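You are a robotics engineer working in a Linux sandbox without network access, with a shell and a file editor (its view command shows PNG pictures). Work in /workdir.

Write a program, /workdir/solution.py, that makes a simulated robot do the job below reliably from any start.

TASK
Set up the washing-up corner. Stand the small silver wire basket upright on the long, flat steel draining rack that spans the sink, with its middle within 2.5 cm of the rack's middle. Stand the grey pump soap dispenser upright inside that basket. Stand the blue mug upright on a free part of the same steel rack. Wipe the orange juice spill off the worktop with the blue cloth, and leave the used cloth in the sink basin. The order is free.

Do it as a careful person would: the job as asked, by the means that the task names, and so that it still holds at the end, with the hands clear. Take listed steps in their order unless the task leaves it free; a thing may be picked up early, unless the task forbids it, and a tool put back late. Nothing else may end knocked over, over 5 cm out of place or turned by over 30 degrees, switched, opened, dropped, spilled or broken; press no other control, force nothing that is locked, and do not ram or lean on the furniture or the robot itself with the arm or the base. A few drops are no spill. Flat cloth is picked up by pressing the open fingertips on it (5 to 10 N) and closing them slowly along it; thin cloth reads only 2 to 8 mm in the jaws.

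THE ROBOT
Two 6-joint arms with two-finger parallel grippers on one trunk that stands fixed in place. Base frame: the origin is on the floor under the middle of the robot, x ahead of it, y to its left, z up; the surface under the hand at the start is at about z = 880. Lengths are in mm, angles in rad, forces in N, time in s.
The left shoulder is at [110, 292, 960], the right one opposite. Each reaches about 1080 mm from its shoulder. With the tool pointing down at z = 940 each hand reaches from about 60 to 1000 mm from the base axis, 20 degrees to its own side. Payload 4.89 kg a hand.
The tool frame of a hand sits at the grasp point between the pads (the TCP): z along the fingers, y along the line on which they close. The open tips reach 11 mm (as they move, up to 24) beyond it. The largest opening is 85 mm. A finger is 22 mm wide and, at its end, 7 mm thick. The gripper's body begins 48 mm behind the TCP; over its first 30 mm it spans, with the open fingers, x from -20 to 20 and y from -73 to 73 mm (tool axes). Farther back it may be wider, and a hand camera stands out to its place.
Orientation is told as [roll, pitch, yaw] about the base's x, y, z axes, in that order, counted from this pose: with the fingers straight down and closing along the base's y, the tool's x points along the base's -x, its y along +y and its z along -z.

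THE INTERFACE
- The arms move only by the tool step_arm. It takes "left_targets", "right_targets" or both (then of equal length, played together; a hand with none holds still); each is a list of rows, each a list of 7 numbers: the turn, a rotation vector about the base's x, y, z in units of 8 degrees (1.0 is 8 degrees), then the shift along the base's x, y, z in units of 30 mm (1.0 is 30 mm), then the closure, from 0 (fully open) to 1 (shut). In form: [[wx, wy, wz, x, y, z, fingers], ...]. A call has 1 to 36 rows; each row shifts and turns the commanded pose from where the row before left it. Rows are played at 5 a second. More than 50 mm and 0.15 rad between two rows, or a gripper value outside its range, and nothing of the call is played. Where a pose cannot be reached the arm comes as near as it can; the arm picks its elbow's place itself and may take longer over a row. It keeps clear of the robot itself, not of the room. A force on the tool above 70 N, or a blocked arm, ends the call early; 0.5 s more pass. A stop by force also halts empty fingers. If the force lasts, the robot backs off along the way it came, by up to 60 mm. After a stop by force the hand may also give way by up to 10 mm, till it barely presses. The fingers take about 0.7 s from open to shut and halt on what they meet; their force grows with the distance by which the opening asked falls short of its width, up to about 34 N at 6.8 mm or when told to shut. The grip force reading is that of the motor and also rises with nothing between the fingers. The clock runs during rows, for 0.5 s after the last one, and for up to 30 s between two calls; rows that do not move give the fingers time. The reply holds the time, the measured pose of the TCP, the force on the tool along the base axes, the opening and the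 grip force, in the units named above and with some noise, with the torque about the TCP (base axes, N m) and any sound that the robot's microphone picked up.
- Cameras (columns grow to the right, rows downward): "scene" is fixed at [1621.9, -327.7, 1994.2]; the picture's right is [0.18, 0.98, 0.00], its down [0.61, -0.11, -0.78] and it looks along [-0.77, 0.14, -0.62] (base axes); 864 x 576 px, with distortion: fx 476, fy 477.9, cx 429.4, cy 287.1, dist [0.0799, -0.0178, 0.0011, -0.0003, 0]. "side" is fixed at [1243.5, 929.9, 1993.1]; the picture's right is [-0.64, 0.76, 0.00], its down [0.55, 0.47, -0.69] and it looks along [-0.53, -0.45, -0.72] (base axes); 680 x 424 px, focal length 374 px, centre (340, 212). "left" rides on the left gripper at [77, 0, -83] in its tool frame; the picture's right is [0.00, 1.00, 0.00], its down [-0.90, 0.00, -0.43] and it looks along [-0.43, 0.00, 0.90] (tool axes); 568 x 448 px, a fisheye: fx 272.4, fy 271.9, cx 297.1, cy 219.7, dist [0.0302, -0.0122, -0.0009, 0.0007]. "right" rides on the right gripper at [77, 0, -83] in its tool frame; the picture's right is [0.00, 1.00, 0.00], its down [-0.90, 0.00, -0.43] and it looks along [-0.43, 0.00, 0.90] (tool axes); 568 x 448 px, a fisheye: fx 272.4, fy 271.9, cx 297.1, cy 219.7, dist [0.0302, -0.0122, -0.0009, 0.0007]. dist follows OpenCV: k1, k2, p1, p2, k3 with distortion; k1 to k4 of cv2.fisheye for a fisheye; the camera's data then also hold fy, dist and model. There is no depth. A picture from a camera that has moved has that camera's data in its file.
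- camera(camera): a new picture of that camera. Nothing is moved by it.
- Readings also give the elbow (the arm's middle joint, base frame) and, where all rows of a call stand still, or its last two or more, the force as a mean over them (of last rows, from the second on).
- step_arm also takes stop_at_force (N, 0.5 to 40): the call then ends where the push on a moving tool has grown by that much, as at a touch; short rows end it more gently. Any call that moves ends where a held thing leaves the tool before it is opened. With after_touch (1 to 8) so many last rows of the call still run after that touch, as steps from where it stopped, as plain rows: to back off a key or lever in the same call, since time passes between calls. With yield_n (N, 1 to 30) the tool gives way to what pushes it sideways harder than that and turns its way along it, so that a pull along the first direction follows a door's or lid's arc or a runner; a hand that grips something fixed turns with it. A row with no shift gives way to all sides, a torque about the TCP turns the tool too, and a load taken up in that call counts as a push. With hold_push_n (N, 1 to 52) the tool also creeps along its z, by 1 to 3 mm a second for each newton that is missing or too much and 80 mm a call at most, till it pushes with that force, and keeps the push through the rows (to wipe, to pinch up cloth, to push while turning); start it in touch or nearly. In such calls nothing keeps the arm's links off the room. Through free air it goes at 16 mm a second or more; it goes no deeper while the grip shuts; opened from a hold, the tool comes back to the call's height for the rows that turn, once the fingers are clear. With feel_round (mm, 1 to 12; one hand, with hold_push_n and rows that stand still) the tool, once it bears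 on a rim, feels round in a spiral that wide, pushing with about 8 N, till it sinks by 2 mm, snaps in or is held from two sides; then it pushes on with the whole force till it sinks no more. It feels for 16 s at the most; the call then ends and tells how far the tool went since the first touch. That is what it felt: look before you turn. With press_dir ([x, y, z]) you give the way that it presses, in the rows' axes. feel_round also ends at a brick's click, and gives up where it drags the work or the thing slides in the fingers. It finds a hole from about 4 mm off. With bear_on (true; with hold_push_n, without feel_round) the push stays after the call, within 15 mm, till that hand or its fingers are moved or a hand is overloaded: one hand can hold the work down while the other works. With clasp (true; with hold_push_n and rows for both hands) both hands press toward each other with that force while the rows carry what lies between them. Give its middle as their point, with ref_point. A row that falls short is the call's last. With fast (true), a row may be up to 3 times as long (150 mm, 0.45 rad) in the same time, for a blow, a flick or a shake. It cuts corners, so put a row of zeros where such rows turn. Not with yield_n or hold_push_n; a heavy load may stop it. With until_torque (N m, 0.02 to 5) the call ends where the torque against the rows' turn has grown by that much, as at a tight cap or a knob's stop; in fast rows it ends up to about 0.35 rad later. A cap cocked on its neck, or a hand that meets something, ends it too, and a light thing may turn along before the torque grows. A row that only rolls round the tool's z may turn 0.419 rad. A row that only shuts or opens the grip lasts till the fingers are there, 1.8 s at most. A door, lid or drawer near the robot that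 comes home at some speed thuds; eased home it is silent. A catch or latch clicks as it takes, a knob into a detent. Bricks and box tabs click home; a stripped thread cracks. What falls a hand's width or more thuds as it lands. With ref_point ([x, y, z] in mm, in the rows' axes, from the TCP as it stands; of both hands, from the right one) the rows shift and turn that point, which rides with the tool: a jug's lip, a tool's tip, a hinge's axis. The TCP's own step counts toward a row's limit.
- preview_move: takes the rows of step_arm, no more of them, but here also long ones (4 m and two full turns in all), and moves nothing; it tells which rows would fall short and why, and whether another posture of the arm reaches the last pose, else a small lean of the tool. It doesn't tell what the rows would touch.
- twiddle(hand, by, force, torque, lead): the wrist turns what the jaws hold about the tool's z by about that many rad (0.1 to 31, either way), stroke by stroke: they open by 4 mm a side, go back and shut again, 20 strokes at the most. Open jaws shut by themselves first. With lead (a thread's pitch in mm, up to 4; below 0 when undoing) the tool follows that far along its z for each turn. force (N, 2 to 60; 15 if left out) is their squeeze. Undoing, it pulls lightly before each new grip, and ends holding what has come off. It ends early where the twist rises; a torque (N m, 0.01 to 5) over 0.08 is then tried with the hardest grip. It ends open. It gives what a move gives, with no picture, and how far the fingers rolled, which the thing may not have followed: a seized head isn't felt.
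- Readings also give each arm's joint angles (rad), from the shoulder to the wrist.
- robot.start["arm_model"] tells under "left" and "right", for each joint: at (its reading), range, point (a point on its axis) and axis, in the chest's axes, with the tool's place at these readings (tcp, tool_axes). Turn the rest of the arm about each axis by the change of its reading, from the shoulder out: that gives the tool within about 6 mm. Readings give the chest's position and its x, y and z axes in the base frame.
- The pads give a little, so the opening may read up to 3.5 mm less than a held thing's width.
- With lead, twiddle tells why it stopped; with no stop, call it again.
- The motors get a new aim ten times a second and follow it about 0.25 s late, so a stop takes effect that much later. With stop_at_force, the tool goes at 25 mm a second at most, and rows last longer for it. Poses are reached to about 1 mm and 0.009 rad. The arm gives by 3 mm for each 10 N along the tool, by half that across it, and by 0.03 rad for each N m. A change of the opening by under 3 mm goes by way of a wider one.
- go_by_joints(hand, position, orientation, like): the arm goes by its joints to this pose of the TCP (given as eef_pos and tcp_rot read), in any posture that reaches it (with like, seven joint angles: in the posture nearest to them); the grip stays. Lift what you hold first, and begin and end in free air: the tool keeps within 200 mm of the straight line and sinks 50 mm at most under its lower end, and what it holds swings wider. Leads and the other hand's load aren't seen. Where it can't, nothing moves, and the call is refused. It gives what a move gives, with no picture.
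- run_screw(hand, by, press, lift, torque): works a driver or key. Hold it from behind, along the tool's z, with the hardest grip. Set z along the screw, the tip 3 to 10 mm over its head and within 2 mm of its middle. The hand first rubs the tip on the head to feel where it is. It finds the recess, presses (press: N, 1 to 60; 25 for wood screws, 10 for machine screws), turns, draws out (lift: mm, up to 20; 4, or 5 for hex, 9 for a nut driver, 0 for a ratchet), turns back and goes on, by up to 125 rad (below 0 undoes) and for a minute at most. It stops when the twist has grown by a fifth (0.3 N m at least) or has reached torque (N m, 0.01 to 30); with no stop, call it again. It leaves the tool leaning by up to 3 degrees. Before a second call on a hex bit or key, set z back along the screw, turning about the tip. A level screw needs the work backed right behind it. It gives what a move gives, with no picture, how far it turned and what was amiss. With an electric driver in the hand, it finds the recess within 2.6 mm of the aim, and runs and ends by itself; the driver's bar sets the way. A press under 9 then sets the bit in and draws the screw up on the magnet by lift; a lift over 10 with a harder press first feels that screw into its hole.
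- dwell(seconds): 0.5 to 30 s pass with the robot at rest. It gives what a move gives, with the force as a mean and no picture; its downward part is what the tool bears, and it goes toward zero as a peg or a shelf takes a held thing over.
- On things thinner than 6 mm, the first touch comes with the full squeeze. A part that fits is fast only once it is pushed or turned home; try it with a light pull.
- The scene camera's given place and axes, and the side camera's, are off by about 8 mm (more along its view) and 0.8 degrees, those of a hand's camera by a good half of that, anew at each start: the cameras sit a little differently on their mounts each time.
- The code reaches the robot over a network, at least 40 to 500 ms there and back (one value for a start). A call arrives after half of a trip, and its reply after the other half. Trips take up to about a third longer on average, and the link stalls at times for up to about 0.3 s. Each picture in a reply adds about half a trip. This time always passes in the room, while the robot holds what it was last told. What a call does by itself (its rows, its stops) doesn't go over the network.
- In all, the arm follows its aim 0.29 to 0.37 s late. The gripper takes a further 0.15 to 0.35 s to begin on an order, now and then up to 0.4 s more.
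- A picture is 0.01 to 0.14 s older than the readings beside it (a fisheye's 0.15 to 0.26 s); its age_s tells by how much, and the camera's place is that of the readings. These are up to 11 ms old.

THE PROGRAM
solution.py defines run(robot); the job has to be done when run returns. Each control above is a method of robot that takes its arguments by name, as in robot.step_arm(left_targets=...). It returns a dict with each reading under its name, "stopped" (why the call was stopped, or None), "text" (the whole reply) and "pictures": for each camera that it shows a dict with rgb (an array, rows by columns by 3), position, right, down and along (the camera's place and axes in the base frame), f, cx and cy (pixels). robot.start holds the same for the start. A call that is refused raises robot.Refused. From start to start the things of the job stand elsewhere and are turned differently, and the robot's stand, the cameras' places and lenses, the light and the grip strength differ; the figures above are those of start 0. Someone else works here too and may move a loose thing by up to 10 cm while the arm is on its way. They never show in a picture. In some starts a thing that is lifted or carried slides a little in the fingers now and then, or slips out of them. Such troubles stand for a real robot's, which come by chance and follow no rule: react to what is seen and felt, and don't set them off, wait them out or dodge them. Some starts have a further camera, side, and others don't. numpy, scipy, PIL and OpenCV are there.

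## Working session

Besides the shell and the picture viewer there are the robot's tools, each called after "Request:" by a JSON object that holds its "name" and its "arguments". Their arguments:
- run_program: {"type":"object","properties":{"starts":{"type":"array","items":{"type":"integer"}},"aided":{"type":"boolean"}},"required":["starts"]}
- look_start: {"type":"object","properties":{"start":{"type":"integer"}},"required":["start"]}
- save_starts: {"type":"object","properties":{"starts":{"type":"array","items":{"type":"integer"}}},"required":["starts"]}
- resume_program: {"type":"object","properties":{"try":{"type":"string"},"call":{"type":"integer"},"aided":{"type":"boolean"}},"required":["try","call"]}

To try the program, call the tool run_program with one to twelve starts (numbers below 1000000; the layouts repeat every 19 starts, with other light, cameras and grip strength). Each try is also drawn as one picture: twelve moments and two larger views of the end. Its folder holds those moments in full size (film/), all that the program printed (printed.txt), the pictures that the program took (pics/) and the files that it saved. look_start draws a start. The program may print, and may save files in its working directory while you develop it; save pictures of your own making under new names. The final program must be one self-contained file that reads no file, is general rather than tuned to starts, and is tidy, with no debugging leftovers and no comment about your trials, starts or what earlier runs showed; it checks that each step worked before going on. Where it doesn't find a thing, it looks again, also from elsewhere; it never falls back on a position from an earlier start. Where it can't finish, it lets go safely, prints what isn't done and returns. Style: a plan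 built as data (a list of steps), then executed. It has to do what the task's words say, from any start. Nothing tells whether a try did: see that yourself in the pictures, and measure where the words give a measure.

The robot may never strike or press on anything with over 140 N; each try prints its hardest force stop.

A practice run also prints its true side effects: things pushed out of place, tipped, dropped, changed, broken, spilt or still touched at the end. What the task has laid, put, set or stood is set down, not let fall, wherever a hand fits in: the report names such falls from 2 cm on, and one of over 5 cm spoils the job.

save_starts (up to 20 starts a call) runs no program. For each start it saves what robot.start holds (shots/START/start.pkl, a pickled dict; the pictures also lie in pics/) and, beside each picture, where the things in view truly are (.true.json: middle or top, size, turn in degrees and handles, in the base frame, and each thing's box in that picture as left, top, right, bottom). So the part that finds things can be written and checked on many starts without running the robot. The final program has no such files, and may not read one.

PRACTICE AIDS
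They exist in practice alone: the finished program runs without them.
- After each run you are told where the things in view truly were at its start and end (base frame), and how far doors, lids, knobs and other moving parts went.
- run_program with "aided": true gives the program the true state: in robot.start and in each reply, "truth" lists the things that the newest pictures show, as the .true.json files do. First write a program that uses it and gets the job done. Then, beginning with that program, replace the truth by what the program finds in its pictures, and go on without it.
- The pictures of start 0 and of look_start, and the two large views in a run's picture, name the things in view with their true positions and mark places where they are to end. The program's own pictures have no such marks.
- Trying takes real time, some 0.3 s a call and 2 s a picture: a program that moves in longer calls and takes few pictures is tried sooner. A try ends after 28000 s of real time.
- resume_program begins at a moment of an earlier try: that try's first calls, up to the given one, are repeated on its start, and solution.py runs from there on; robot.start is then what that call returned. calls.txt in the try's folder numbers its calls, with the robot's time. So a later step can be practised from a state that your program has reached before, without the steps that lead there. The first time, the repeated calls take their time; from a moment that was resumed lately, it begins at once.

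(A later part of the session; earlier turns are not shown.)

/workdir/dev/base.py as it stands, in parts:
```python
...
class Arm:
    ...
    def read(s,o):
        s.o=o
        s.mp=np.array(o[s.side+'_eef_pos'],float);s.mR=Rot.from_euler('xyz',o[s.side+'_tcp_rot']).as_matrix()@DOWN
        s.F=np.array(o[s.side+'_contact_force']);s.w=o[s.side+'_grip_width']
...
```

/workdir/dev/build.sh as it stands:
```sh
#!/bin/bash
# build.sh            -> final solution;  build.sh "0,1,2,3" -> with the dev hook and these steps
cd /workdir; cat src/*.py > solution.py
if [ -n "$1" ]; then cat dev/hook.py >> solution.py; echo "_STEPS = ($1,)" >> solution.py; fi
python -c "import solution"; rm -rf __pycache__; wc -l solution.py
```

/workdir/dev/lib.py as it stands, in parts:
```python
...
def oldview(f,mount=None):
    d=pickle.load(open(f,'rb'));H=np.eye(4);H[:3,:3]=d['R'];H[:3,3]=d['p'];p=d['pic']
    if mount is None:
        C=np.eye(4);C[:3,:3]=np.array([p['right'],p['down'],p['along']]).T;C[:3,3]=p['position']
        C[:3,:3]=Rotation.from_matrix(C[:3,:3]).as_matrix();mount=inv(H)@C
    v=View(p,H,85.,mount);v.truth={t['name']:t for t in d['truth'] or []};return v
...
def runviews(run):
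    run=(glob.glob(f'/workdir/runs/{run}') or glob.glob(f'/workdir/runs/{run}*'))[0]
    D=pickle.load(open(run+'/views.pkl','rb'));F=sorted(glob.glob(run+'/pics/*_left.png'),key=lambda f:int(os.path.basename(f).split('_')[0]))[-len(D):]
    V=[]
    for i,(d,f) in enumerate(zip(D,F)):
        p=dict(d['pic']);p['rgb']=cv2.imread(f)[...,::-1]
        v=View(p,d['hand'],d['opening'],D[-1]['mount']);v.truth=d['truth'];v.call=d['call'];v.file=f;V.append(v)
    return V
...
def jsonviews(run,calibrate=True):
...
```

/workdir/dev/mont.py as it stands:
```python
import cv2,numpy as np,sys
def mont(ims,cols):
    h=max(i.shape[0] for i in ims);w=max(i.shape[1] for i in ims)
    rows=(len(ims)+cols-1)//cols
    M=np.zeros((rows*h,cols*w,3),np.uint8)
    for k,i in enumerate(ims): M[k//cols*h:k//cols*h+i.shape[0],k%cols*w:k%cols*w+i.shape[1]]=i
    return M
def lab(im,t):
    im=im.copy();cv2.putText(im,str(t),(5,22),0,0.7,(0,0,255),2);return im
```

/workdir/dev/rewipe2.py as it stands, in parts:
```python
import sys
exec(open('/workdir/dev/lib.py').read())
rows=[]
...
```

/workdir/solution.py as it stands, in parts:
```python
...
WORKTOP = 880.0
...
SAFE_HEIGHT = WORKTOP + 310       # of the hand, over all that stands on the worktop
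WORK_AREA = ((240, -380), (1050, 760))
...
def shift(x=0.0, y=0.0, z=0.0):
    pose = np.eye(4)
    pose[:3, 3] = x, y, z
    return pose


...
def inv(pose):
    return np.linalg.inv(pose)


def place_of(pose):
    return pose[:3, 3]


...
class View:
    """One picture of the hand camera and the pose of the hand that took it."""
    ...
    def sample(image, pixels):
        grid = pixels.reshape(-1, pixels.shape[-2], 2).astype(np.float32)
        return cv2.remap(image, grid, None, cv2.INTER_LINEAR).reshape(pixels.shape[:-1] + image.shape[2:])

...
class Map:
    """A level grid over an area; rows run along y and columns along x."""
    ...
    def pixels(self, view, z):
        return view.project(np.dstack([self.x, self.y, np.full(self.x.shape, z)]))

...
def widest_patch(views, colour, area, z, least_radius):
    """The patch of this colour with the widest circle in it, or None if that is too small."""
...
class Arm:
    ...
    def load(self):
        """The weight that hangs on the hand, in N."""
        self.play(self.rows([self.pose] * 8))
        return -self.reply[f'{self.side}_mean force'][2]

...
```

```bash
cd /workdir; dev/build.sh; diff solution.py dev/solution_028.py && echo "clean build restored"
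python3 - <<'E'
exec(open('/workdir/dev/lib.py').read())
V=jsonviews('025_start231')
sp=widest_patch(V[:6],'orange',WORK_AREA,WORKTOP,15)
mount=V[0].mount
raw=jsonviews('025_start231',calibrate=False)[0].mount
g=Map((sp.middle[:2]-(90,110),sp.middle[:2]+(190,110)),0.8)
run=sorted(glob.glob('/workdir/runs/*_start231'))[-1];print(run)
ims=[]
for f in sorted(glob.glob(run+'/pics/*_left.png')):
    p=json.load(open(f[:-3]+'json'));p['rgb']=cv2.imread(f)[...,::-1]
    C=shift(*p['position']);C[:3,:3]=Rotation.from_matrix(np.transpose([p[k] for k in ('right','down','along')])).as_matrix()
    v=View(p,C@inv(raw),85.,mount)
    if np.linalg.norm(place_of(v.hand)-(sp.middle[0],sp.middle[1]+270,SAFE_HEIGHT))<25:
        im=v.sample(v.rgb,g.pixels(v,WORKTOP))[...,::-1].copy();cv2.putText(im,os.path.basename(f),(3,14),0,0.45,(0,0,255),1);ims.append(im)
cv2.imwrite('/workdir/dev/rewipe4.png',np.hstack(ims))
E
```

```text
1288 solution.py
clean build restored
/workdir/runs/028_start231
```

View /workdir/dev/rewipe4.png

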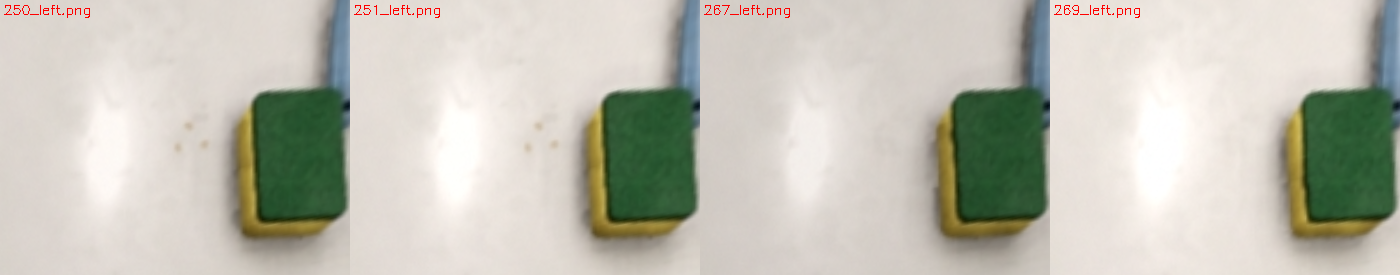

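```bash
cd /workdir; cat src/*.py | diff - solution.py && echo "solution.py = clean build"; tail -12 solution.py
```

```text
solution.py = clean build
        Review('see that all still stands on the rack', [basket, dispenser, mug]),
        Withdraw('leave the hands empty and clear'),
    ]


def run(robot):
    job, plan = Job(robot), make_plan()
    for step in plan:
        step.carry_out(job)
    for step in plan:
        if not step.done:
            print(f'Not done: {step.text}')
```

Request:
{"name": "run_program", "arguments": {"starts": [236,237,238,239,240,241,242,243,244,245,246,247]}}

```text
start 236: the program ran to its end; ended at 440 s after 237 calls; force stops 0; side effects: none; picture: runs/029_start236/film.png
truly, at the start (base frame, mm): wire sponge basket top [345.0, 121.0, 884.0], turned -90.0 degrees; wire draining rack top [687.0, 545.0, 849.0], turned -90.0 degrees; soap dispenser middle [370.0, 20.0, 959.0], turned -90.0 degrees; mug middle [841.0, 364.0, 927.0], turned -171.0 degrees; dish cloth middle [449.0, -184.0, 896.0], its own corners [[412.0, -139.0, 881.0], [379.0, -215.0, 881.0], [521.0, -233.0, 881.0], [525.0, -63.0, 892.0]], 29% lying open; sink top [590.0, 880.0, 683.0], turned -90.0 degrees; soap pump middle [366.0, 20.0, 1073.0], slid to -0.0 (shut 0.0, open 12.0); pump collar middle [370.0, 20.0, 973.0], turned -90.0 degrees; bottle brush middle [553.0, 150.0, 912.0], turned -90.0 degrees; sponge middle [510.0, 350.0, 896.0]; side plate middle [690.0, 60.0, 890.0], turned -90.0 degrees; dish brush middle [557.0, -180.0, 900.0], turned -91.0 degrees; scouring pad middle [645.0, 245.0, 885.0], turned -86.0 degrees; spray bottle trigger middle [879.0, 66.0, 1105.0], turned to -0.0 degrees (shut 0.0, open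 20.0); yellow cover release button middle [844.0, 237.0, 1078.0], slid to -0.0 (shut 0.0, open 3.0); tumbler middle [692.0, -300.0, 950.0], turned -90.0 degrees
truly, at the end (base frame, mm): wire sponge basket top [721.0, 546.0, 854.0], turned 0.0 degrees; wire draining rack top [687.0, 545.0, 849.0], turned -90.0 degrees; soap dispenser middle [705.0, 546.0, 934.0], turned -3.0 degrees; mug middle [503.0, 545.0, 897.0], turned 178.0 degrees; dish cloth middle [577.0, 831.0, 703.0], its own corners [[541.0, 873.0, 685.0], [525.0, 815.0, 685.0], [621.0, 789.0, 683.0], [626.0, 836.0, 683.0]], 15% lying open; sink top [590.0, 880.0, 683.0], turned -90.0 degrees; soap pump middle [705.0, 542.0, 1048.0], slid to -0.0 (shut 0.0, open 12.0); pump collar middle [705.0, 546.0, 948.0], turned -3.0 degrees; outer shelf hook middle [837.0, 708.0, 1036.0], slid to 0.0 (shut 0.0, open -15.0); steel flask middle [867.0, 630.0, 1021.0], turned -89.0 degrees; inner shelf hook middle [837.0, 748.0, 1036.0], slid to 0.0 (shut 0.0, open -40.0); green spout cover middle [830.0, 846.0, 1057.0], turned to 175.9 degrees (shut 0.0, open 176.0); spout seal middle [878.0, 743.0, 1027.0], turned -90.0 degrees; sealing ring middle [885.0, 741.0, 1024.0], turned -90.0 degrees; tap spout middle [774.0, 934.0, 1063.0], turned to 0.0 degrees (shut 0.0, open -50.0); flask lid with green cover middle [889.0, 845.0, 1044.0], turned -91.0 degrees
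truly, parts that move: soap pump slides from 0 (shut) to 12 (open) mm: -0 at the start, -0 to -0 on the way, -0 at the end; spray bottle trigger turns from 0 (shut) to 20 (open) degrees: -0 at the start, -0 to -0 on the way, -0 at the end; yellow cover release button slides from 0 (shut) to 3 (open) mm: -0 at the start, -0 to -0 on the way, -0 at the end; yellow spout cover turns from 0 (shut) to 176 (open) degrees: -0 at the start, -0 to -0 on the way, -0 at the end; outer shelf hook slides from 0 (shut) to -15 (open) mm: 0 at the start, 0 to 0 on the way, 0 at the end; bottle holder slides from 0 (shut) to 350 (open) mm: 0.1 at the start, 0.1 to 0.1 on the way, 0.1 at the end; inner shelf hook slides from 0 (shut) to -40 (open) mm: 0 at the start, 0 to 0 on the way, 0 at the end; green spout cover turns from 0 (shut) to 176 (open) degrees: 175.9 at the start, 175.9 to 175.9 on the way, 175.9 at the end
stand the mug on a free part of the rack: the mug is no longer where it was

start 237: the program ran to its end; ended at 435 s after 247 calls; force stops 0; side effects: none; picture: runs/029_start237/film.png
truly, at the start (base frame, mm): wire sponge basket top [320.0, 108.0, 884.0], turned -90.0 degrees; wire draining rack top [687.0, 545.0, 849.0], turned -90.0 degrees; soap dispenser middle [370.0, 20.0, 959.0], turned -90.0 degrees; mug middle [770.0, 302.0, 927.0], turned -90.0 degrees; dish cloth middle [449.0, -184.0, 896.0], its own corners [[412.0, -139.0, 881.0], [379.0, -215.0, 881.0], [521.0, -233.0, 881.0], [525.0, -63.0, 892.0]], 29% lying open; sink top [590.0, 880.0, 683.0], turned -90.0 degrees; soap pump middle [366.0, 20.0, 1073.0], slid to -0.0 (shut 0.0, open 12.0); pump collar middle [370.0, 20.0, 973.0], turned -90.0 degrees; sponge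 middle [510.0, 350.0, 896.0]; scouring pad middle [645.0, 245.0, 885.0], turned -86.0 degrees; bottle brush middle [553.0, 150.0, 912.0], turned -90.0 degrees; dish brush middle [557.0, -180.0, 900.0], turned -91.0 degrees; steel flask middle [867.0, 630.0, 1021.0], turned -89.0 degrees; outer shelf hook middle [837.0, 708.0, 1036.0], slid to 0.0 (shut 0.0, open -15.0); yellow cover release button middle [844.0, 237.0, 1078.0], slid to -0.0 (shut 0.0, open 3.0); yellow spout cover middle [878.0, 249.0, 1097.0], turned to -0.0 degrees (shut 0.0, open 176.0)
truly, at the end (base frame, mm): wire sponge basket top [722.0, 547.0, 854.0], turned 1.0 degrees; wire draining rack top [687.0, 545.0, 849.0], turned -90.0 degrees; soap dispenser middle [705.0, 547.0, 934.0], turned 1.0 degrees; mug middle [529.0, 536.0, 897.0], turned -44.0 degrees; dish cloth middle [576.0, 826.0, 702.0], its own corners [[520.0, 882.0, 685.0], [525.0, 823.0, 686.0], [630.0, 786.0, 683.0], [626.0, 832.0, 684.0]], 17% lying open; sink top [590.0, 880.0, 683.0], turned -90.0 degrees; soap pump middle [705.0, 543.0, 1048.0], slid to -0.0 (shut 0.0, open 12.0); pump collar middle [705.0, 547.0, 948.0], turned 1.0 degrees; outer shelf hook middle [837.0, 708.0, 1036.0], slid to 0.0 (shut 0.0, open -15.0); steel flask middle [867.0, 630.0, 1021.0], turned -89.0 degrees; inner shelf hook middle [837.0, 748.0, 1036.0], slid to 0.0 (shut 0.0, open -40.0); green spout cover middle [830.0, 846.0, 1057.0], turned to 175.9 degrees (shut 0.0, open 176.0); spout seal middle [878.0, 743.0, 1027.0], turned -90.0 degrees; sealing ring middle [885.0, 741.0, 1024.0], turned -90.0 degrees; tap spout middle [774.0, 934.0, 1063.0], turned to 0.0 degrees (shut 0.0, open -50.0); flask lid with green cover middle [889.0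, 845.0, 1044.0], turned -91.0 degrees
truly, parts that move: soap pump slides from 0 (shut) to 12 (open) mm: -0 at the start, -0 to -0 on the way, -0 at the end; outer shelf hook slides from 0 (shut) to -15 (open) mm: 0 at the start, 0 to 0 on the way, 0 at the end; yellow cover release button slides from 0 (shut) to 3 (open) mm: -0 at the start, -0 to -0 on the way, -0 at the end; yellow spout cover turns from 0 (shut) to 176 (open) degrees: -0 at the start, -0 to -0 on the way, -0 at the end; inner shelf hook slides from 0 (shut) to -40 (open) mm: 0 at the start, 0 to 0 on the way, 0 at the end; bottle holder slides from 0 (shut) to 350 (open) mm: 0.1 at the start, 0.1 to 0.1 on the way, 0.1 at the end; spray bottle trigger turns from 0 (shut) to 20 (open) degrees: -0 at the start, -0 to -0 on the way, -0 at the end; green spout cover turns from 0 (shut) to 176 (open) degrees: 175.9 at the start, 175.9 to 175.9 on the way, 175.9 at the end
stand the mug on a free part of the rack: stopped in row 7 (left hand): the held thing left the tool; the commanded pose is now the measured one

start 238: the program ran to its end; ended at 456 s after 218 calls; force stops 0; side effects: none; picture: runs/029_start238/film.png
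truly, at the start (base frame, mm): wire sponge basket top [460.0, 93.0, 884.0], turned -90.0 degrees; wire draining rack top [687.0, 545.0, 849.0], turned -90.0 degrees; soap dispenser middle [370.0, 20.0, 959.0], turned -90.0 degrees; mug middle [762.0, 267.0, 927.0], turned 100.0 degrees; dish cloth middle [449.0, -184.0, 896.0], its own corners [[412.0, -139.0, 881.0], [379.0, -215.0, 881.0], [521.0, -233.0, 881.0], [525.0, -63.0, 892.0]], 29% lying open; sink top [590.0, 880.0, 683.0], turned -90.0 degrees; soap pump middle [366.0, 20.0, 1073.0], slid to -0.0 (shut 0.0, open 12.0); pump collar middle [370.0, 20.0, 973.0], turned -90.0 degrees; dish brush middle [557.0, -180.0, 900.0], turned -91.0 degrees; sponge middle [510.0, 350.0, 896.0]; steel flask middle [867.0, 630.0, 1021.0], turned -89.0 degrees; bottle brush middle [553.0, 150.0, 912.0], turned -90.0 degrees; outer shelf hook middle [837.0, 708.0, 1036.0], slid to 0.0 (shut 0.0, open -15.0); side plate middle [690.0, 60.0, 890.0], turned -90.0 degrees; scouring pad middle [645.0, 245.0, 885.0], turned -86.0 degrees; yellow spout cover middle [878.0, 249.0, 1097.0], turned to -0.0 degrees (shut 0.0, open 176.0)
truly, at the end (base frame, mm): wire sponge basket top [722.0, 547.0, 854.0], turned 0.0 degrees; wire draining rack top [687.0, 545.0, 849.0], turned -90.0 degrees; soap dispenser middle [706.0, 548.0, 934.0], turned 0.0 degrees; mug middle [508.0, 559.0, 897.0], turned 130.0 degrees; dish cloth middle [576.0, 832.0, 702.0], its own corners [[498.0, 878.0, 685.0], [522.0, 829.0, 686.0], [620.0, 797.0, 683.0], [616.0, 838.0, 684.0]], 15% lying open; sink top [590.0, 880.0, 683.0], turned -90.0 degrees; soap pump middle [706.0, 544.0, 1048.0], slid to -0.0 (shut 0.0, open 12.0); pump collar middle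 [706.0, 548.0, 948.0], turned 0.0 degrees; outer shelf hook middle [837.0, 708.0, 1036.0], slid to 0.0 (shut 0.0, open -15.0); steel flask middle [867.0, 630.0, 1021.0], turned -89.0 degrees; inner shelf hook middle [837.0, 748.0, 1036.0], slid to 0.0 (shut 0.0, open -40.0); green spout cover middle [830.0, 846.0, 1057.0], turned to 175.9 degrees (shut 0.0, open 176.0); spout seal middle [878.0, 743.0, 1027.0], turned -90.0 degrees; sealing ring middle [885.0, 741.0, 1024.0], turned -90.0 degrees; tap spout middle [774.0, 934.0, 1063.0], turned to 0.0 degrees (shut 0.0, open -50.0); flask lid with green cover middle [889.0, 845.0, 1044.0], turned -91.0 degrees
truly, parts that move: soap pump slides from 0 (shut) to 12 (open) mm: -0 at the start, -0 to -0 on the way, -0 at the end; outer shelf hook slides from 0 (shut) to -15 (open) mm: 0 at the start, 0 to 0 on the way, 0 at the end; yellow spout cover turns from 0 (shut) to 176 (open) degrees: -0 at the start, -0 to -0 on the way, -0 at the end; inner shelf hook slides from 0 (shut) to -40 (open) mm: 0 at the start, 0 to 0 on the way, 0 at the end; bottle holder slides from 0 (shut) to 350 (open) mm: 0.1 at the start, 0.1 to 0.1 on the way, 0.1 at the end; yellow cover release button slides from 0 (shut) to 3 (open) mm: -0 at the start, -0 to -0 on the way, -0 at the end; spray bottle trigger turns from 0 (shut) to 20 (open) degrees: -0 at the start, -0 to -0 on the way, -0 at the end; green spout cover turns from 0 (shut) to 176 (open) degrees: 175.9 at the start, 175.9 to 175.9 on the way, 175.9 at the end

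start 239: the program ran to its end; ended at 431 s after 233 calls; force stops 0; side effects: none; picture: runs/029_start239/film.png
truly, at the start (base frame, mm): wire sponge basket top [403.0, 133.0, 884.0], turned -90.0 degrees; wire draining rack top [687.0, 545.0, 849.0], turned -90.0 degrees; soap dispenser middle [370.0, 20.0, 959.0], turned -90.0 degrees; mug middle [826.0, 383.0, 927.0], turned 4.0 degrees; dish cloth middle [449.0, -184.0, 896.0], its own corners [[412.0, -139.0, 881.0], [379.0, -215.0, 881.0], [521.0, -233.0, 881.0], [525.0, -63.0, 892.0]], 29% lying open; sink top [590.0, 880.0, 683.0], turned -90.0 degrees; soap pump middle [366.0, 20.0, 1073.0], slid to -0.0 (shut 0.0, open 12.0); pump collar middle [370.0, 20.0, 973.0], turned -90.0 degrees; sponge middle [510.0, 350.0, 896.0]; bottle brush middle [553.0, 150.0, 912.0], turned -90.0 degrees; dish brush middle [557.0, -180.0, 900.0], turned -91.0 degrees; side plate middle [690.0, 60.0, 890.0], turned -90.0 degrees; scouring pad middle [645.0, 245.0, 885.0], turned -86.0 degrees; spray bottle trigger middle [879.0, 66.0, 1105.0], turned to -0.0 degrees (shut 0.0, open 20.0); tumbler middle [692.0, -300.0, 950.0], turned -90.0 degrees; spray bottle middle [885.0, 30.0, 1015.0], turned -80.0 degrees
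truly, at the end (base frame, mm): wire sponge basket top [720.0, 547.0, 854.0], turned -1.0 degrees; wire draining rack top [687.0, 545.0, 849.0], turned -90.0 degrees; soap dispenser middle [703.0, 548.0, 934.0], turned -1.0 degrees; mug middle [535.0, 537.0, 897.0], turned -36.0 degrees; dish cloth middle [572.0, 826.0, 700.0], its own corners [[505.0, 881.0, 685.0], [527.0, 820.0, 686.0], [608.0, 794.0, 689.0], [617.0, 836.0, 683.0]], 17% lying open; sink top [590.0, 880.0, 683.0], turned -90.0 degrees; soap pump middle [703.0, 544.0, 1048.0], slid to -0.0 (shut 0.0, open 12.0); pump collar middle [703.0, 548.0, 948.0], turned -1.0 degrees; outer shelf hook middle [837.0, 708.0, 1036.0], slid to 0.0 (shut 0.0, open -15.0); steel flask middle [867.0, 630.0, 1021.0], turned -89.0 degrees; inner shelf hook middle [837.0, 748.0, 1036.0], slid to 0.0 (shut 0.0, open -40.0); green spout cover middle [830.0, 846.0, 1057.0], turned to 175.9 degrees (shut 0.0, open 176.0); spout seal middle [878.0, 743.0, 1027.0], turned -90.0 degrees; sealing ring middle [885.0, 741.0, 1024.0], turned -90.0 degrees; tap spout middle [774.0, 934.0, 1063.0], turned to 0.0 degrees (shut 0.0, open -50.0); wire drying shelf top [905.0, 815.0, 1022.0], turned -90.0 degrees
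truly, parts that move: soap pump slides from 0 (shut) to 12 (open) mm: -0 at the start, -0 to -0 on the way, -0 at the end; spray bottle trigger turns from 0 (shut) to 20 (open) degrees: -0 at the start, -0 to -0 on the way, -0 at the end; yellow cover release button slides from 0 (shut) to 3 (open) mm: -0 at the start, -0 to -0 on the way, -0 at the end; yellow spout cover turns from 0 (shut) to 176 (open) degrees: -0 at the start, -0 to -0 on the way, -0 at the end; outer shelf hook slides from 0 (shut) to -15 (open) mm: 0 at the start, 0 to 0 on the way, 0 at the end; bottle holder slides from 0 (shut) to 350 (open) mm: 0.1 at the start, 0.1 to 0.1 on the way, 0.1 at the end; inner shelf hook slides from 0 (shut) to -40 (open) mm: 0 at the start, 0 to 0 on the way, 0 at the end; green spout cover turns from 0 (shut) to 176 (open) degrees: 175.9 at the start, 175.9 to 175.9 on the way, 175.9 at the end

start 240: the program ran to its end; ended at 463 s after 224 calls; force stops 0; side effects: none; picture: runs/029_start240/film.png
truly, at the start (base frame, mm): wire sponge basket top [354.0, 123.0, 884.0], turned -90.0 degrees; wire draining rack top [687.0, 545.0, 849.0], turned -90.0 degrees; soap dispenser middle [370.0, 20.0, 959.0], turned -90.0 degrees; mug middle [836.0, 379.0, 927.0], turned -138.0 degrees; dish cloth middle [449.0, -184.0, 896.0], its own corners [[412.0, -139.0, 881.0], [379.0, -215.0, 881.0], [521.0, -233.0, 881.0], [525.0, -63.0, 892.0]], 29% lying open; sink top [590.0, 880.0, 683.0], turned -90.0 degrees; soap pump middle [366.0, 20.0, 1073.0], slid to -0.0 (shut 0.0, open 12.0); pump collar middle [370.0, 20.0, 973.0], turned -90.0 degrees; sponge middle [510.0, 350.0, 896.0]; bottle brush middle [553.0, 150.0, 912.0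], turned -90.0 degrees; scouring pad middle [645.0, 245.0, 885.0], turned -86.0 degrees; dish brush middle [557.0, -180.0, 900.0], turned -91.0 degrees; steel flask middle [867.0, 630.0, 1021.0], turned -89.0 degrees; outer shelf hook middle [837.0, 708.0, 1036.0], slid to 0.0 (shut 0.0, open -15.0); side plate middle [690.0, 60.0, 890.0], turned -90.0 degrees
truly, at the end (base frame, mm): wire sponge basket top [720.0, 548.0, 854.0], turned 0.0 degrees; wire draining rack top [687.0, 545.0, 849.0], turned -90.0 degrees; soap dispenser middle [701.0, 548.0, 934.0], turned 0.0 degrees; mug middle [502.0, 545.0, 897.0], turned 177.0 degrees; dish cloth middle [577.0, 830.0, 702.0], its own corners [[503.0, 916.0, 685.0], [529.0, 830.0, 685.0], [647.0, 808.0, 682.0], [613.0, 826.0, 683.0]], 18% lying open; sink top [590.0, 880.0, 683.0], turned -90.0 degrees; soap pump middle [701.0, 544.0, 1048.0], slid to -0.0 (shut 0.0, open 12.0); pump collar middle [701.0, 548.0, 948.0], turned 0.0 degrees; outer shelf hook middle [837.0, 708.0, 1036.0], slid to 0.0 (shut 0.0, open -15.0); inner shelf hook middle [837.0, 748.0, 1036.0], slid to 0.0 (shut 0.0, open -40.0); steel flask middle [867.0, 630.0, 1021.0], turned -89.0 degrees; green spout cover middle [830.0, 846.0, 1057.0], turned to 175.9 degrees (shut 0.0, open 176.0); spout seal middle [878.0, 743.0, 1027.0], turned -90.0 degrees; sealing ring middle [885.0, 741.0, 1024.0], turned -90.0 degrees; tap spout middle [774.0, 934.0, 1063.0], turned to 0.0 degrees (shut 0.0, open -50.0); flask lid with green cover middle [889.0, 845.0, 1044.0], turned -91.0 degrees
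truly, parts that move: soap pump slides from 0 (shut) to 12 (open) mm: -0 at the start, -0 to -0 on the way, -0 at the end; outer shelf hook slides from 0 (shut) to -15 (open) mm: 0 at the start, 0 to 0 on the way, 0 at the end; yellow cover release button slides from 0 (shut) to 3 (open) mm: -0 at the start, -0 to -0 on the way, -0 at the end; yellow spout cover turns from 0 (shut) to 176 (open) degrees: -0 at the start, -0 to -0 on the way, -0 at the end; bottle holder slides from 0 (shut) to 350 (open) mm: 0.1 at the start, 0.1 to 0.1 on the way, 0.1 at the end; inner shelf hook slides from 0 (shut) to -40 (open) mm: 0 at the start, 0 to 0 on the way, 0 at the end; spray bottle trigger turns from 0 (shut) to 20 (open) degrees: -0 at the start, -0 to -0 on the way, -0 at the end; green spout cover turns from 0 (shut) to 176 (open) degrees: 175.9 at the start, 175.9 to 175.9 on the way, 175.9 at the end

start 241: the program ran to its end; ended at 412 s after 223 calls; force stops 0; side effects: none; picture: runs/029_start241/film.png
truly, at the start (base frame, mm): wire sponge basket top [459.0, 8.0, 884.0], turned -90.0 degrees; wire draining rack top [687.0, 545.0, 849.0], turned -90.0 degrees; soap dispenser middle [370.0, 20.0, 959.0], turned -90.0 degrees; mug middle [768.0, 369.0, 927.0], turned 84.0 degrees; dish cloth middle [449.0, -184.0, 896.0], its own corners [[412.0, -139.0, 881.0], [379.0, -215.0, 881.0], [521.0, -233.0, 881.0], [525.0, -63.0, 892.0]], 29% lying open; sink top [590.0, 880.0, 683.0], turned -90.0 degrees; soap pump middle [366.0, 20.0, 1073.0], slid to -0.0 (shut 0.0, open 12.0); pump collar middle [370.0, 20.0, 973.0], turned -90.0 degrees; sponge middle [510.0, 350.0, 896.0]; bottle brush middle [553.0, 150.0, 912.0], turned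 -90.0 degrees; dish brush middle [557.0, -180.0, 900.0], turned -91.0 degrees; side plate middle [690.0, 60.0, 890.0], turned -90.0 degrees; scouring pad middle [645.0, 245.0, 885.0], turned -86.0 degrees; tumbler middle [692.0, -300.0, 950.0], turned -90.0 degrees; yellow cover release button middle [844.0, 237.0, 1078.0], slid to -0.0 (shut 0.0, open 3.0); dish rack middle [775.0, -260.0, 943.0], turned -90.0 degrees
truly, at the end (base frame, mm): wire sponge basket top [722.0, 548.0, 854.0], turned 1.0 degrees; wire draining rack top [687.0, 545.0, 849.0], turned -90.0 degrees; soap dispenser middle [704.0, 549.0, 934.0], turned 1.0 degrees; mug middle [506.0, 543.0, 897.0], turned -177.0 degrees; dish cloth middle [572.0, 832.0, 702.0], its own corners [[513.0, 878.0, 685.0], [526.0, 821.0, 685.0], [608.0, 793.0, 689.0], [616.0, 841.0, 683.0]], 17% lying open; sink top [590.0, 880.0, 683.0], turned -90.0 degrees; soap pump middle [704.0, 545.0, 1048.0], slid to -0.0 (shut 0.0, open 12.0); pump collar middle [704.0, 549.0, 948.0], turned 1.0 degrees; outer shelf hook middle [837.0, 708.0, 1036.0], slid to 0.0 (shut 0.0, open -15.0); inner shelf hook middle [837.0, 748.0, 1036.0], slid to 0.0 (shut 0.0, open -40.0); steel flask middle [867.0, 630.0, 1021.0], turned -89.0 degrees; green spout cover middle [830.0, 846.0, 1057.0], turned to 175.9 degrees (shut 0.0, open 176.0); spout seal middle [878.0, 743.0, 1027.0], turned -90.0 degrees; sealing ring middle [885.0, 741.0, 1024.0], turned -90.0 degrees; tap spout middle [774.0, 934.0, 1063.0], turned to 0.0 degrees (shut 0.0, open -50.0); flask lid with green cover middle [889.0, 845.0, 1044.0], turned -91.0 degrees
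truly, parts that move: soap pump slides from 0 (shut) to 12 (open) mm: -0 at the start, -0 to -0 on the way, -0 at the end; yellow cover release button slides from 0 (shut) to 3 (open) mm: -0 at the start, -0 to -0 on the way, -0 at the end; yellow spout cover turns from 0 (shut) to 176 (open) degrees: -0 at the start, -0 to -0 on the way, -0 at the end; outer shelf hook slides from 0 (shut) to -15 (open) mm: 0 at the start, 0 to 0 on the way, 0 at the end; bottle holder slides from 0 (shut) to 350 (open) mm: 0.1 at the start, 0.1 to 0.1 on the way, 0.1 at the end; spray bottle trigger turns from 0 (shut) to 20 (open) degrees: -0 at the start, -0 to -0 on the way, -0 at the end; green spout cover turns from 0 (shut) to 176 (open) degrees: 175.9 at the start, 175.9 to 175.9 on the way, 175.9 at the end; inner shelf hook slides from 0 (shut) to -40 (open) mm: 0 at the start, 0 to 0 on the way, 0 at the end

start 242: the program ran to its end; ended at 551 s after 302 calls; force stops 0; side effects: none; picture: runs/029_start242/film.png
truly, at the start (base frame, mm): wire sponge basket top [410.0, 76.0, 884.0], turned -90.0 degrees; wire draining rack top [687.0, 495.0, 849.0], turned -90.0 degrees; soap dispenser middle [370.0, -30.0, 959.0], turned -90.0 degrees; mug middle [809.0, 341.0, 927.0], turned -8.0 degrees; dish cloth middle [449.0, -234.0, 896.0], its own corners [[412.0, -189.0, 881.0], [379.0, -265.0, 881.0], [521.0, -283.0, 881.0], [525.0, -113.0, 892.0]], 29% lying open; sink top [590.0, 830.0, 683.0], turned -90.0 degrees; soap pump middle [366.0, -30.0, 1073.0], slid to -0.0 (shut 0.0, open 12.0); pump collar middle [370.0, -30.0, 973.0], turned -90.0 degrees; steel flask middle [867.0, 580.0, 1021.0], turned -89.0 degrees; sponge middle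 [510.0, 300.0, 896.0]; outer shelf hook middle [837.0, 658.0, 1036.0], slid to 0.0 (shut 0.0, open -15.0); inner shelf hook middle [837.0, 698.0, 1036.0], slid to 0.0 (shut 0.0, open -40.0); bottle brush middle [553.0, 100.0, 912.0], turned -90.0 degrees; spout seal middle [878.0, 693.0, 1027.0], turned -90.0 degrees; sealing ring middle [885.0, 691.0, 1024.0], turned -90.0 degrees; bottle holder middle [929.0, 543.0, 981.0], slid to 0.1 (shut 0.0, open 350.0)
truly, at the end (base frame, mm): wire sponge basket top [713.0, 497.0, 854.0], turned 0.0 degrees; wire draining rack top [687.0, 495.0, 849.0], turned -90.0 degrees; soap dispenser middle [699.0, 497.0, 934.0], turned 0.0 degrees; mug middle [533.0, 487.0, 897.0], turned -40.0 degrees; dish cloth middle [573.0, 778.0, 703.0], its own corners [[515.0, 820.0, 685.0], [526.0, 777.0, 685.0], [603.0, 754.0, 683.0], [604.0, 783.0, 683.0]], 16% lying open; sink top [590.0, 830.0, 683.0], turned -90.0 degrees; soap pump middle [699.0, 493.0, 1048.0], slid to -0.0 (shut 0.0, open 12.0); pump collar middle [699.0, 497.0, 948.0], turned 0.0 degrees; outer shelf hook middle [837.0, 658.0, 1036.0], slid to 0.0 (shut 0.0, open -15.0); steel flask middle [867.0, 580.0, 1021.0], turned -89.0 degrees; inner shelf hook middle [837.0, 698.0, 1036.0], slid to 0.0 (shut 0.0, open -40.0); green spout cover middle [830.0, 796.0, 1057.0], turned to 175.9 degrees (shut 0.0, open 176.0); spout seal middle [878.0, 693.0, 1027.0], turned -90.0 degrees; sealing ring middle [885.0, 691.0, 1024.0], turned -90.0 degrees; tap spout middle [774.0, 884.0, 1063.0], turned to 0.0 degrees (shut 0.0, open -50.0); flask lid with green cover middle [889.0, 795.0, 1044.0], turned -91.0 degrees
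truly, parts that move: soap pump slides from 0 (shut) to 12 (open) mm: -0 at the start, -0 to -0 on the way, -0 at the end; outer shelf hook slides from 0 (shut) to -15 (open) mm: 0 at the start, 0 to 0 on the way, 0 at the end; inner shelf hook slides from 0 (shut) to -40 (open) mm: 0 at the start, 0 to 0 on the way, 0 at the end; bottle holder slides from 0 (shut) to 350 (open) mm: 0.1 at the start, 0.1 to 0.1 on the way, 0.1 at the end; green spout cover turns from 0 (shut) to 176 (open) degrees: 175.9 at the start, 175.9 to 175.9 on the way, 175.9 at the end; yellow cover release button slides from 0 (shut) to 3 (open) mm: -0 at the start, -0 to -0 on the way, -0 at the end; yellow spout cover turns from 0 (shut) to 176 (open) degrees: -0 at the start, -0 to -0 on the way, -0 at the end; spray bottle trigger turns from 0 (shut) to 20 (open) degrees: -0 at the start, -0 to -0 on the way, -0 at the end
stand the mug on a free part of the rack: the mug has slipped in the fingers
stand the mug on a free part of the rack: the mug is no longer where it was
stand the mug on a free part of the rack: the mug has slipped in the fingers

start 243: the program ran to its end; ended at 495 s after 223 calls; force stops 0; side effects: none; picture: runs/029_start243/film.png
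truly, at the start (base frame, mm): wire sponge basket top [334.0, 107.0, 884.0], turned -90.0 degrees; wire draining rack top [686.0, 545.0, 849.0], turned -90.0 degrees; soap dispenser middle [370.0, 20.0, 959.0], turned -90.0 degrees; mug middle [770.0, 302.0, 927.0], turned -90.0 degrees; dish cloth middle [449.0, -184.0, 896.0], its own corners [[412.0, -139.0, 881.0], [379.0, -215.0, 881.0], [521.0, -233.0, 881.0], [525.0, -63.0, 892.0]], 29% lying open; sink top [590.0, 880.0, 683.0], turned -90.0 degrees; soap pump middle [366.0, 20.0, 1073.0], slid to -0.0 (shut 0.0, open 12.0); pump collar middle [370.0, 20.0, 973.0], turned -90.0 degrees; sponge middle [510.0, 350.0, 896.0]; bottle brush middle [553.0, 150.0, 912.0], turned -90.0 degrees; dish brush middle [557.0, -180.0, 900.0], turned -91.0 degrees; scouring pad middle [645.0, 245.0, 885.0], turned -86.0 degrees; yellow cover release button middle [844.0, 237.0, 1078.0], slid to -0.0 (shut 0.0, open 3.0); side plate middle [690.0, 60.0, 890.0], turned -90.0 degrees
truly, at the end (base frame, mm): wire sponge basket top [721.0, 549.0, 854.0], turned 0.0 degrees; wire draining rack top [686.0, 545.0, 849.0], turned -90.0 degrees; soap dispenser middle [704.0, 550.0, 934.0], turned 0.0 degrees; mug middle [532.0, 533.0, 897.0], turned -45.0 degrees; dish cloth middle [576.0, 836.0, 700.0], its own corners [[529.0, 877.0, 685.0], [533.0, 827.0, 685.0], [632.0, 817.0, 683.0], [614.0, 844.0, 683.0]], 19% lying open; sink top [590.0, 880.0, 683.0], turned -90.0 degrees; soap pump middle [704.0, 546.0, 1048.0], slid to -0.0 (shut 0.0, open 12.0); pump collar middle [704.0, 550.0, 948.0], turned 0.0 degrees; outer shelf hook middle [836.0, 708.0, 1036.0], slid to 0.0 (shut 0.0, open -15.0); inner shelf hook middle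 [836.0, 748.0, 1036.0], slid to 0.0 (shut 0.0, open -40.0); steel flask middle [867.0, 630.0, 1021.0], turned -89.0 degrees; green spout cover middle [830.0, 847.0, 1057.0], turned to 175.9 degrees (shut 0.0, open 176.0); spout seal middle [878.0, 743.0, 1027.0], turned -90.0 degrees; sealing ring middle [884.0, 741.0, 1024.0], turned -90.0 degrees; tap spout middle [773.0, 934.0, 1063.0], turned to 0.0 degrees (shut 0.0, open -50.0); flask lid with green cover middle [889.0, 846.0, 1044.0], turned -91.0 degrees
truly, parts that move: soap pump slides from 0 (shut) to 12 (open) mm: -0 at the start, -0 to -0 on the way, -0 at the end; yellow cover release button slides from 0 (shut) to 3 (open) mm: -0 at the start, -0 to -0 on the way, -0 at the end; yellow spout cover turns from 0 (shut) to 176 (open) degrees: -0 at the start, -0 to -0 on the way, -0 at the end; outer shelf hook slides from 0 (shut) to -15 (open) mm: 0 at the start, 0 to 0 on the way, 0 at the end; bottle holder slides from 0 (shut) to 350 (open) mm: 0.1 at the start, 0.1 to 0.1 on the way, 0.1 at the end; inner shelf hook slides from 0 (shut) to -40 (open) mm: 0 at the start, 0 to 0 on the way, 0 at the end; spray bottle trigger turns from 0 (shut) to 20 (open) degrees: -0 at the start, -0 to -0 on the way, -0 at the end; green spout cover turns from 0 (shut) to 176 (open) degrees: 175.9 at the start, 175.9 to 175.9 on the way, 175.9 at the end

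start 244: the program ran to its end; ended at 510 s after 261 calls; force stops 0; side effects: none; picture: runs/029_start244/film.png
truly, at the start (base frame, mm): wire sponge basket top [457.0, 43.0, 884.0], turned -90.0 degrees; wire draining rack top [687.0, 545.0, 849.0], turned -90.0 degrees; soap dispenser middle [370.0, 20.0, 959.0], turned -90.0 degrees; mug middle [883.0, 384.0, 927.0], turned -88.0 degrees; dish cloth middle [449.0, -184.0, 896.0], its own corners [[412.0, -139.0, 881.0], [379.0, -215.0, 881.0], [521.0, -233.0, 881.0], [525.0, -63.0, 892.0]], 29% lying open; sink top [590.0, 880.0, 683.0], turned -90.0 degrees; soap pump middle [366.0, 20.0, 1073.0], slid to -0.0 (shut 0.0, open 12.0); pump collar middle [370.0, 20.0, 973.0], turned -90.0 degrees; sponge middle [510.0, 350.0, 896.0]; bottle brush middle [553.0, 150.0, 912.0], turned -90.0 degrees; dish brush middle [557.0, -180.0, 900.0], turned -91.0 degrees; side plate middle [690.0, 60.0, 890.0], turned -90.0 degrees; scouring pad middle [645.0, 245.0, 885.0], turned -86.0 degrees; tumbler middle [692.0, -300.0, 950.0], turned -90.0 degrees; spray bottle trigger middle [879.0, 66.0, 1105.0], turned to -0.0 degrees (shut 0.0, open 20.0); yellow cover release button middle [844.0, 237.0, 1078.0], slid to -0.0 (shut 0.0, open 3.0)
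truly, at the end (base frame, mm): wire sponge basket top [720.0, 548.0, 854.0], turned 0.0 degrees; wire draining rack top [687.0, 545.0, 849.0], turned -90.0 degrees; soap dispenser middle [704.0, 549.0, 934.0], turned 0.0 degrees; mug middle [532.0, 532.0, 897.0], turned -52.0 degrees; dish cloth middle [575.0, 828.0, 701.0], its own corners [[518.0, 890.0, 685.0], [528.0, 828.0, 685.0], [604.0, 784.0, 683.0], [616.0, 831.0, 684.0]], 17% lying open; sink top [590.0, 880.0, 683.0], turned -90.0 degrees; soap pump middle [704.0, 545.0, 1048.0], slid to -0.0 (shut 0.0, open 12.0); pump collar middle [704.0, 549.0, 948.0], turned 0.0 degrees; outer shelf hook middle [837.0, 708.0, 1036.0], slid to 0.0 (shut 0.0, open -15.0); steel flask middle [867.0, 630.0, 1021.0], turned -89.0 degrees; inner shelf hook middle [837.0, 748.0, 1036.0], slid to 0.0 (shut 0.0, open -40.0); green spout cover middle [830.0, 846.0, 1057.0], turned to 175.9 degrees (shut 0.0, open 176.0); spout seal middle [878.0, 743.0, 1027.0], turned -90.0 degrees; sealing ring middle [885.0, 741.0, 1024.0], turned -90.0 degrees; tap spout middle [774.0, 934.0, 1063.0], turned to 0.0 degrees (shut 0.0, open -50.0); flask lid with green cover middle [889.0, 845.0, 1044.0], turned -91.0 degrees
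truly, parts that move: soap pump slides from 0 (shut) to 12 (open) mm: -0 at the start, -0 to -0 on the way, -0 at the end; spray bottle trigger turns from 0 (shut) to 20 (open) degrees: -0 at the start, -0 to -0 on the way, -0 at the end; yellow cover release button slides from 0 (shut) to 3 (open) mm: -0 at the start, -0 to -0 on the way, -0 at the end; yellow spout cover turns from 0 (shut) to 176 (open) degrees: -0 at the start, -0 to -0 on the way, -0 at the end; outer shelf hook slides from 0 (shut) to -15 (open) mm: 0 at the start, 0 to 0 on the way, 0 at the end; bottle holder slides from 0 (shut) to 350 (open) mm: 0.1 at the start, 0.1 to 0.1 on the way, 0.1 at the end; inner shelf hook slides from 0 (shut) to -40 (open) mm: 0 at the start, 0 to 0 on the way, 0 at the end; green spout cover turns from 0 (shut) to 176 (open) degrees: 175.9 at the start, 175.9 to 175.9 on the way, 175.9 at the end
stand the mug on a free part of the rack: the mug has slipped in the fingers

start 245: the program ran to its end; ended at 473 s after 226 calls; force stops 0; side effects: none; picture: runs/029_start245/film.png
truly, at the start (base frame, mm): wire sponge basket top [288.0, 124.0, 884.0], turned -90.0 degrees; wire draining rack top [687.0, 545.0, 849.0], turned -90.0 degrees; soap dispenser middle [370.0, 20.0, 959.0], turned -90.0 degrees; mug middle [772.0, 391.0, 927.0], turned -9.0 degrees; dish cloth middle [449.0, -184.0, 896.0], its own corners [[412.0, -139.0, 881.0], [379.0, -215.0, 881.0], [521.0, -233.0, 881.0], [525.0, -63.0, 892.0]], 29% lying open; sink top [590.0, 880.0, 683.0], turned -90.0 degrees; soap pump middle [366.0, 20.0, 1073.0], slid to -0.0 (shut 0.0, open 12.0); pump collar middle [370.0, 20.0, 973.0], turned -90.0 degrees; sponge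 middle [510.0, 350.0, 896.0]; bottle brush middle [553.0, 150.0, 912.0], turned -90.0 degrees; dish brush middle [557.0, -180.0, 900.0], turned -91.0 degrees; side plate middle [690.0, 60.0, 890.0], turned -90.0 degrees; scouring pad middle [645.0, 245.0, 885.0], turned -86.0 degrees; spray bottle trigger middle [879.0, 66.0, 1105.0], turned to -0.0 degrees (shut 0.0, open 20.0); tumbler middle [692.0, -300.0, 950.0], turned -90.0 degrees; yellow cover release button middle [844.0, 237.0, 1078.0], slid to -0.0 (shut 0.0, open 3.0)
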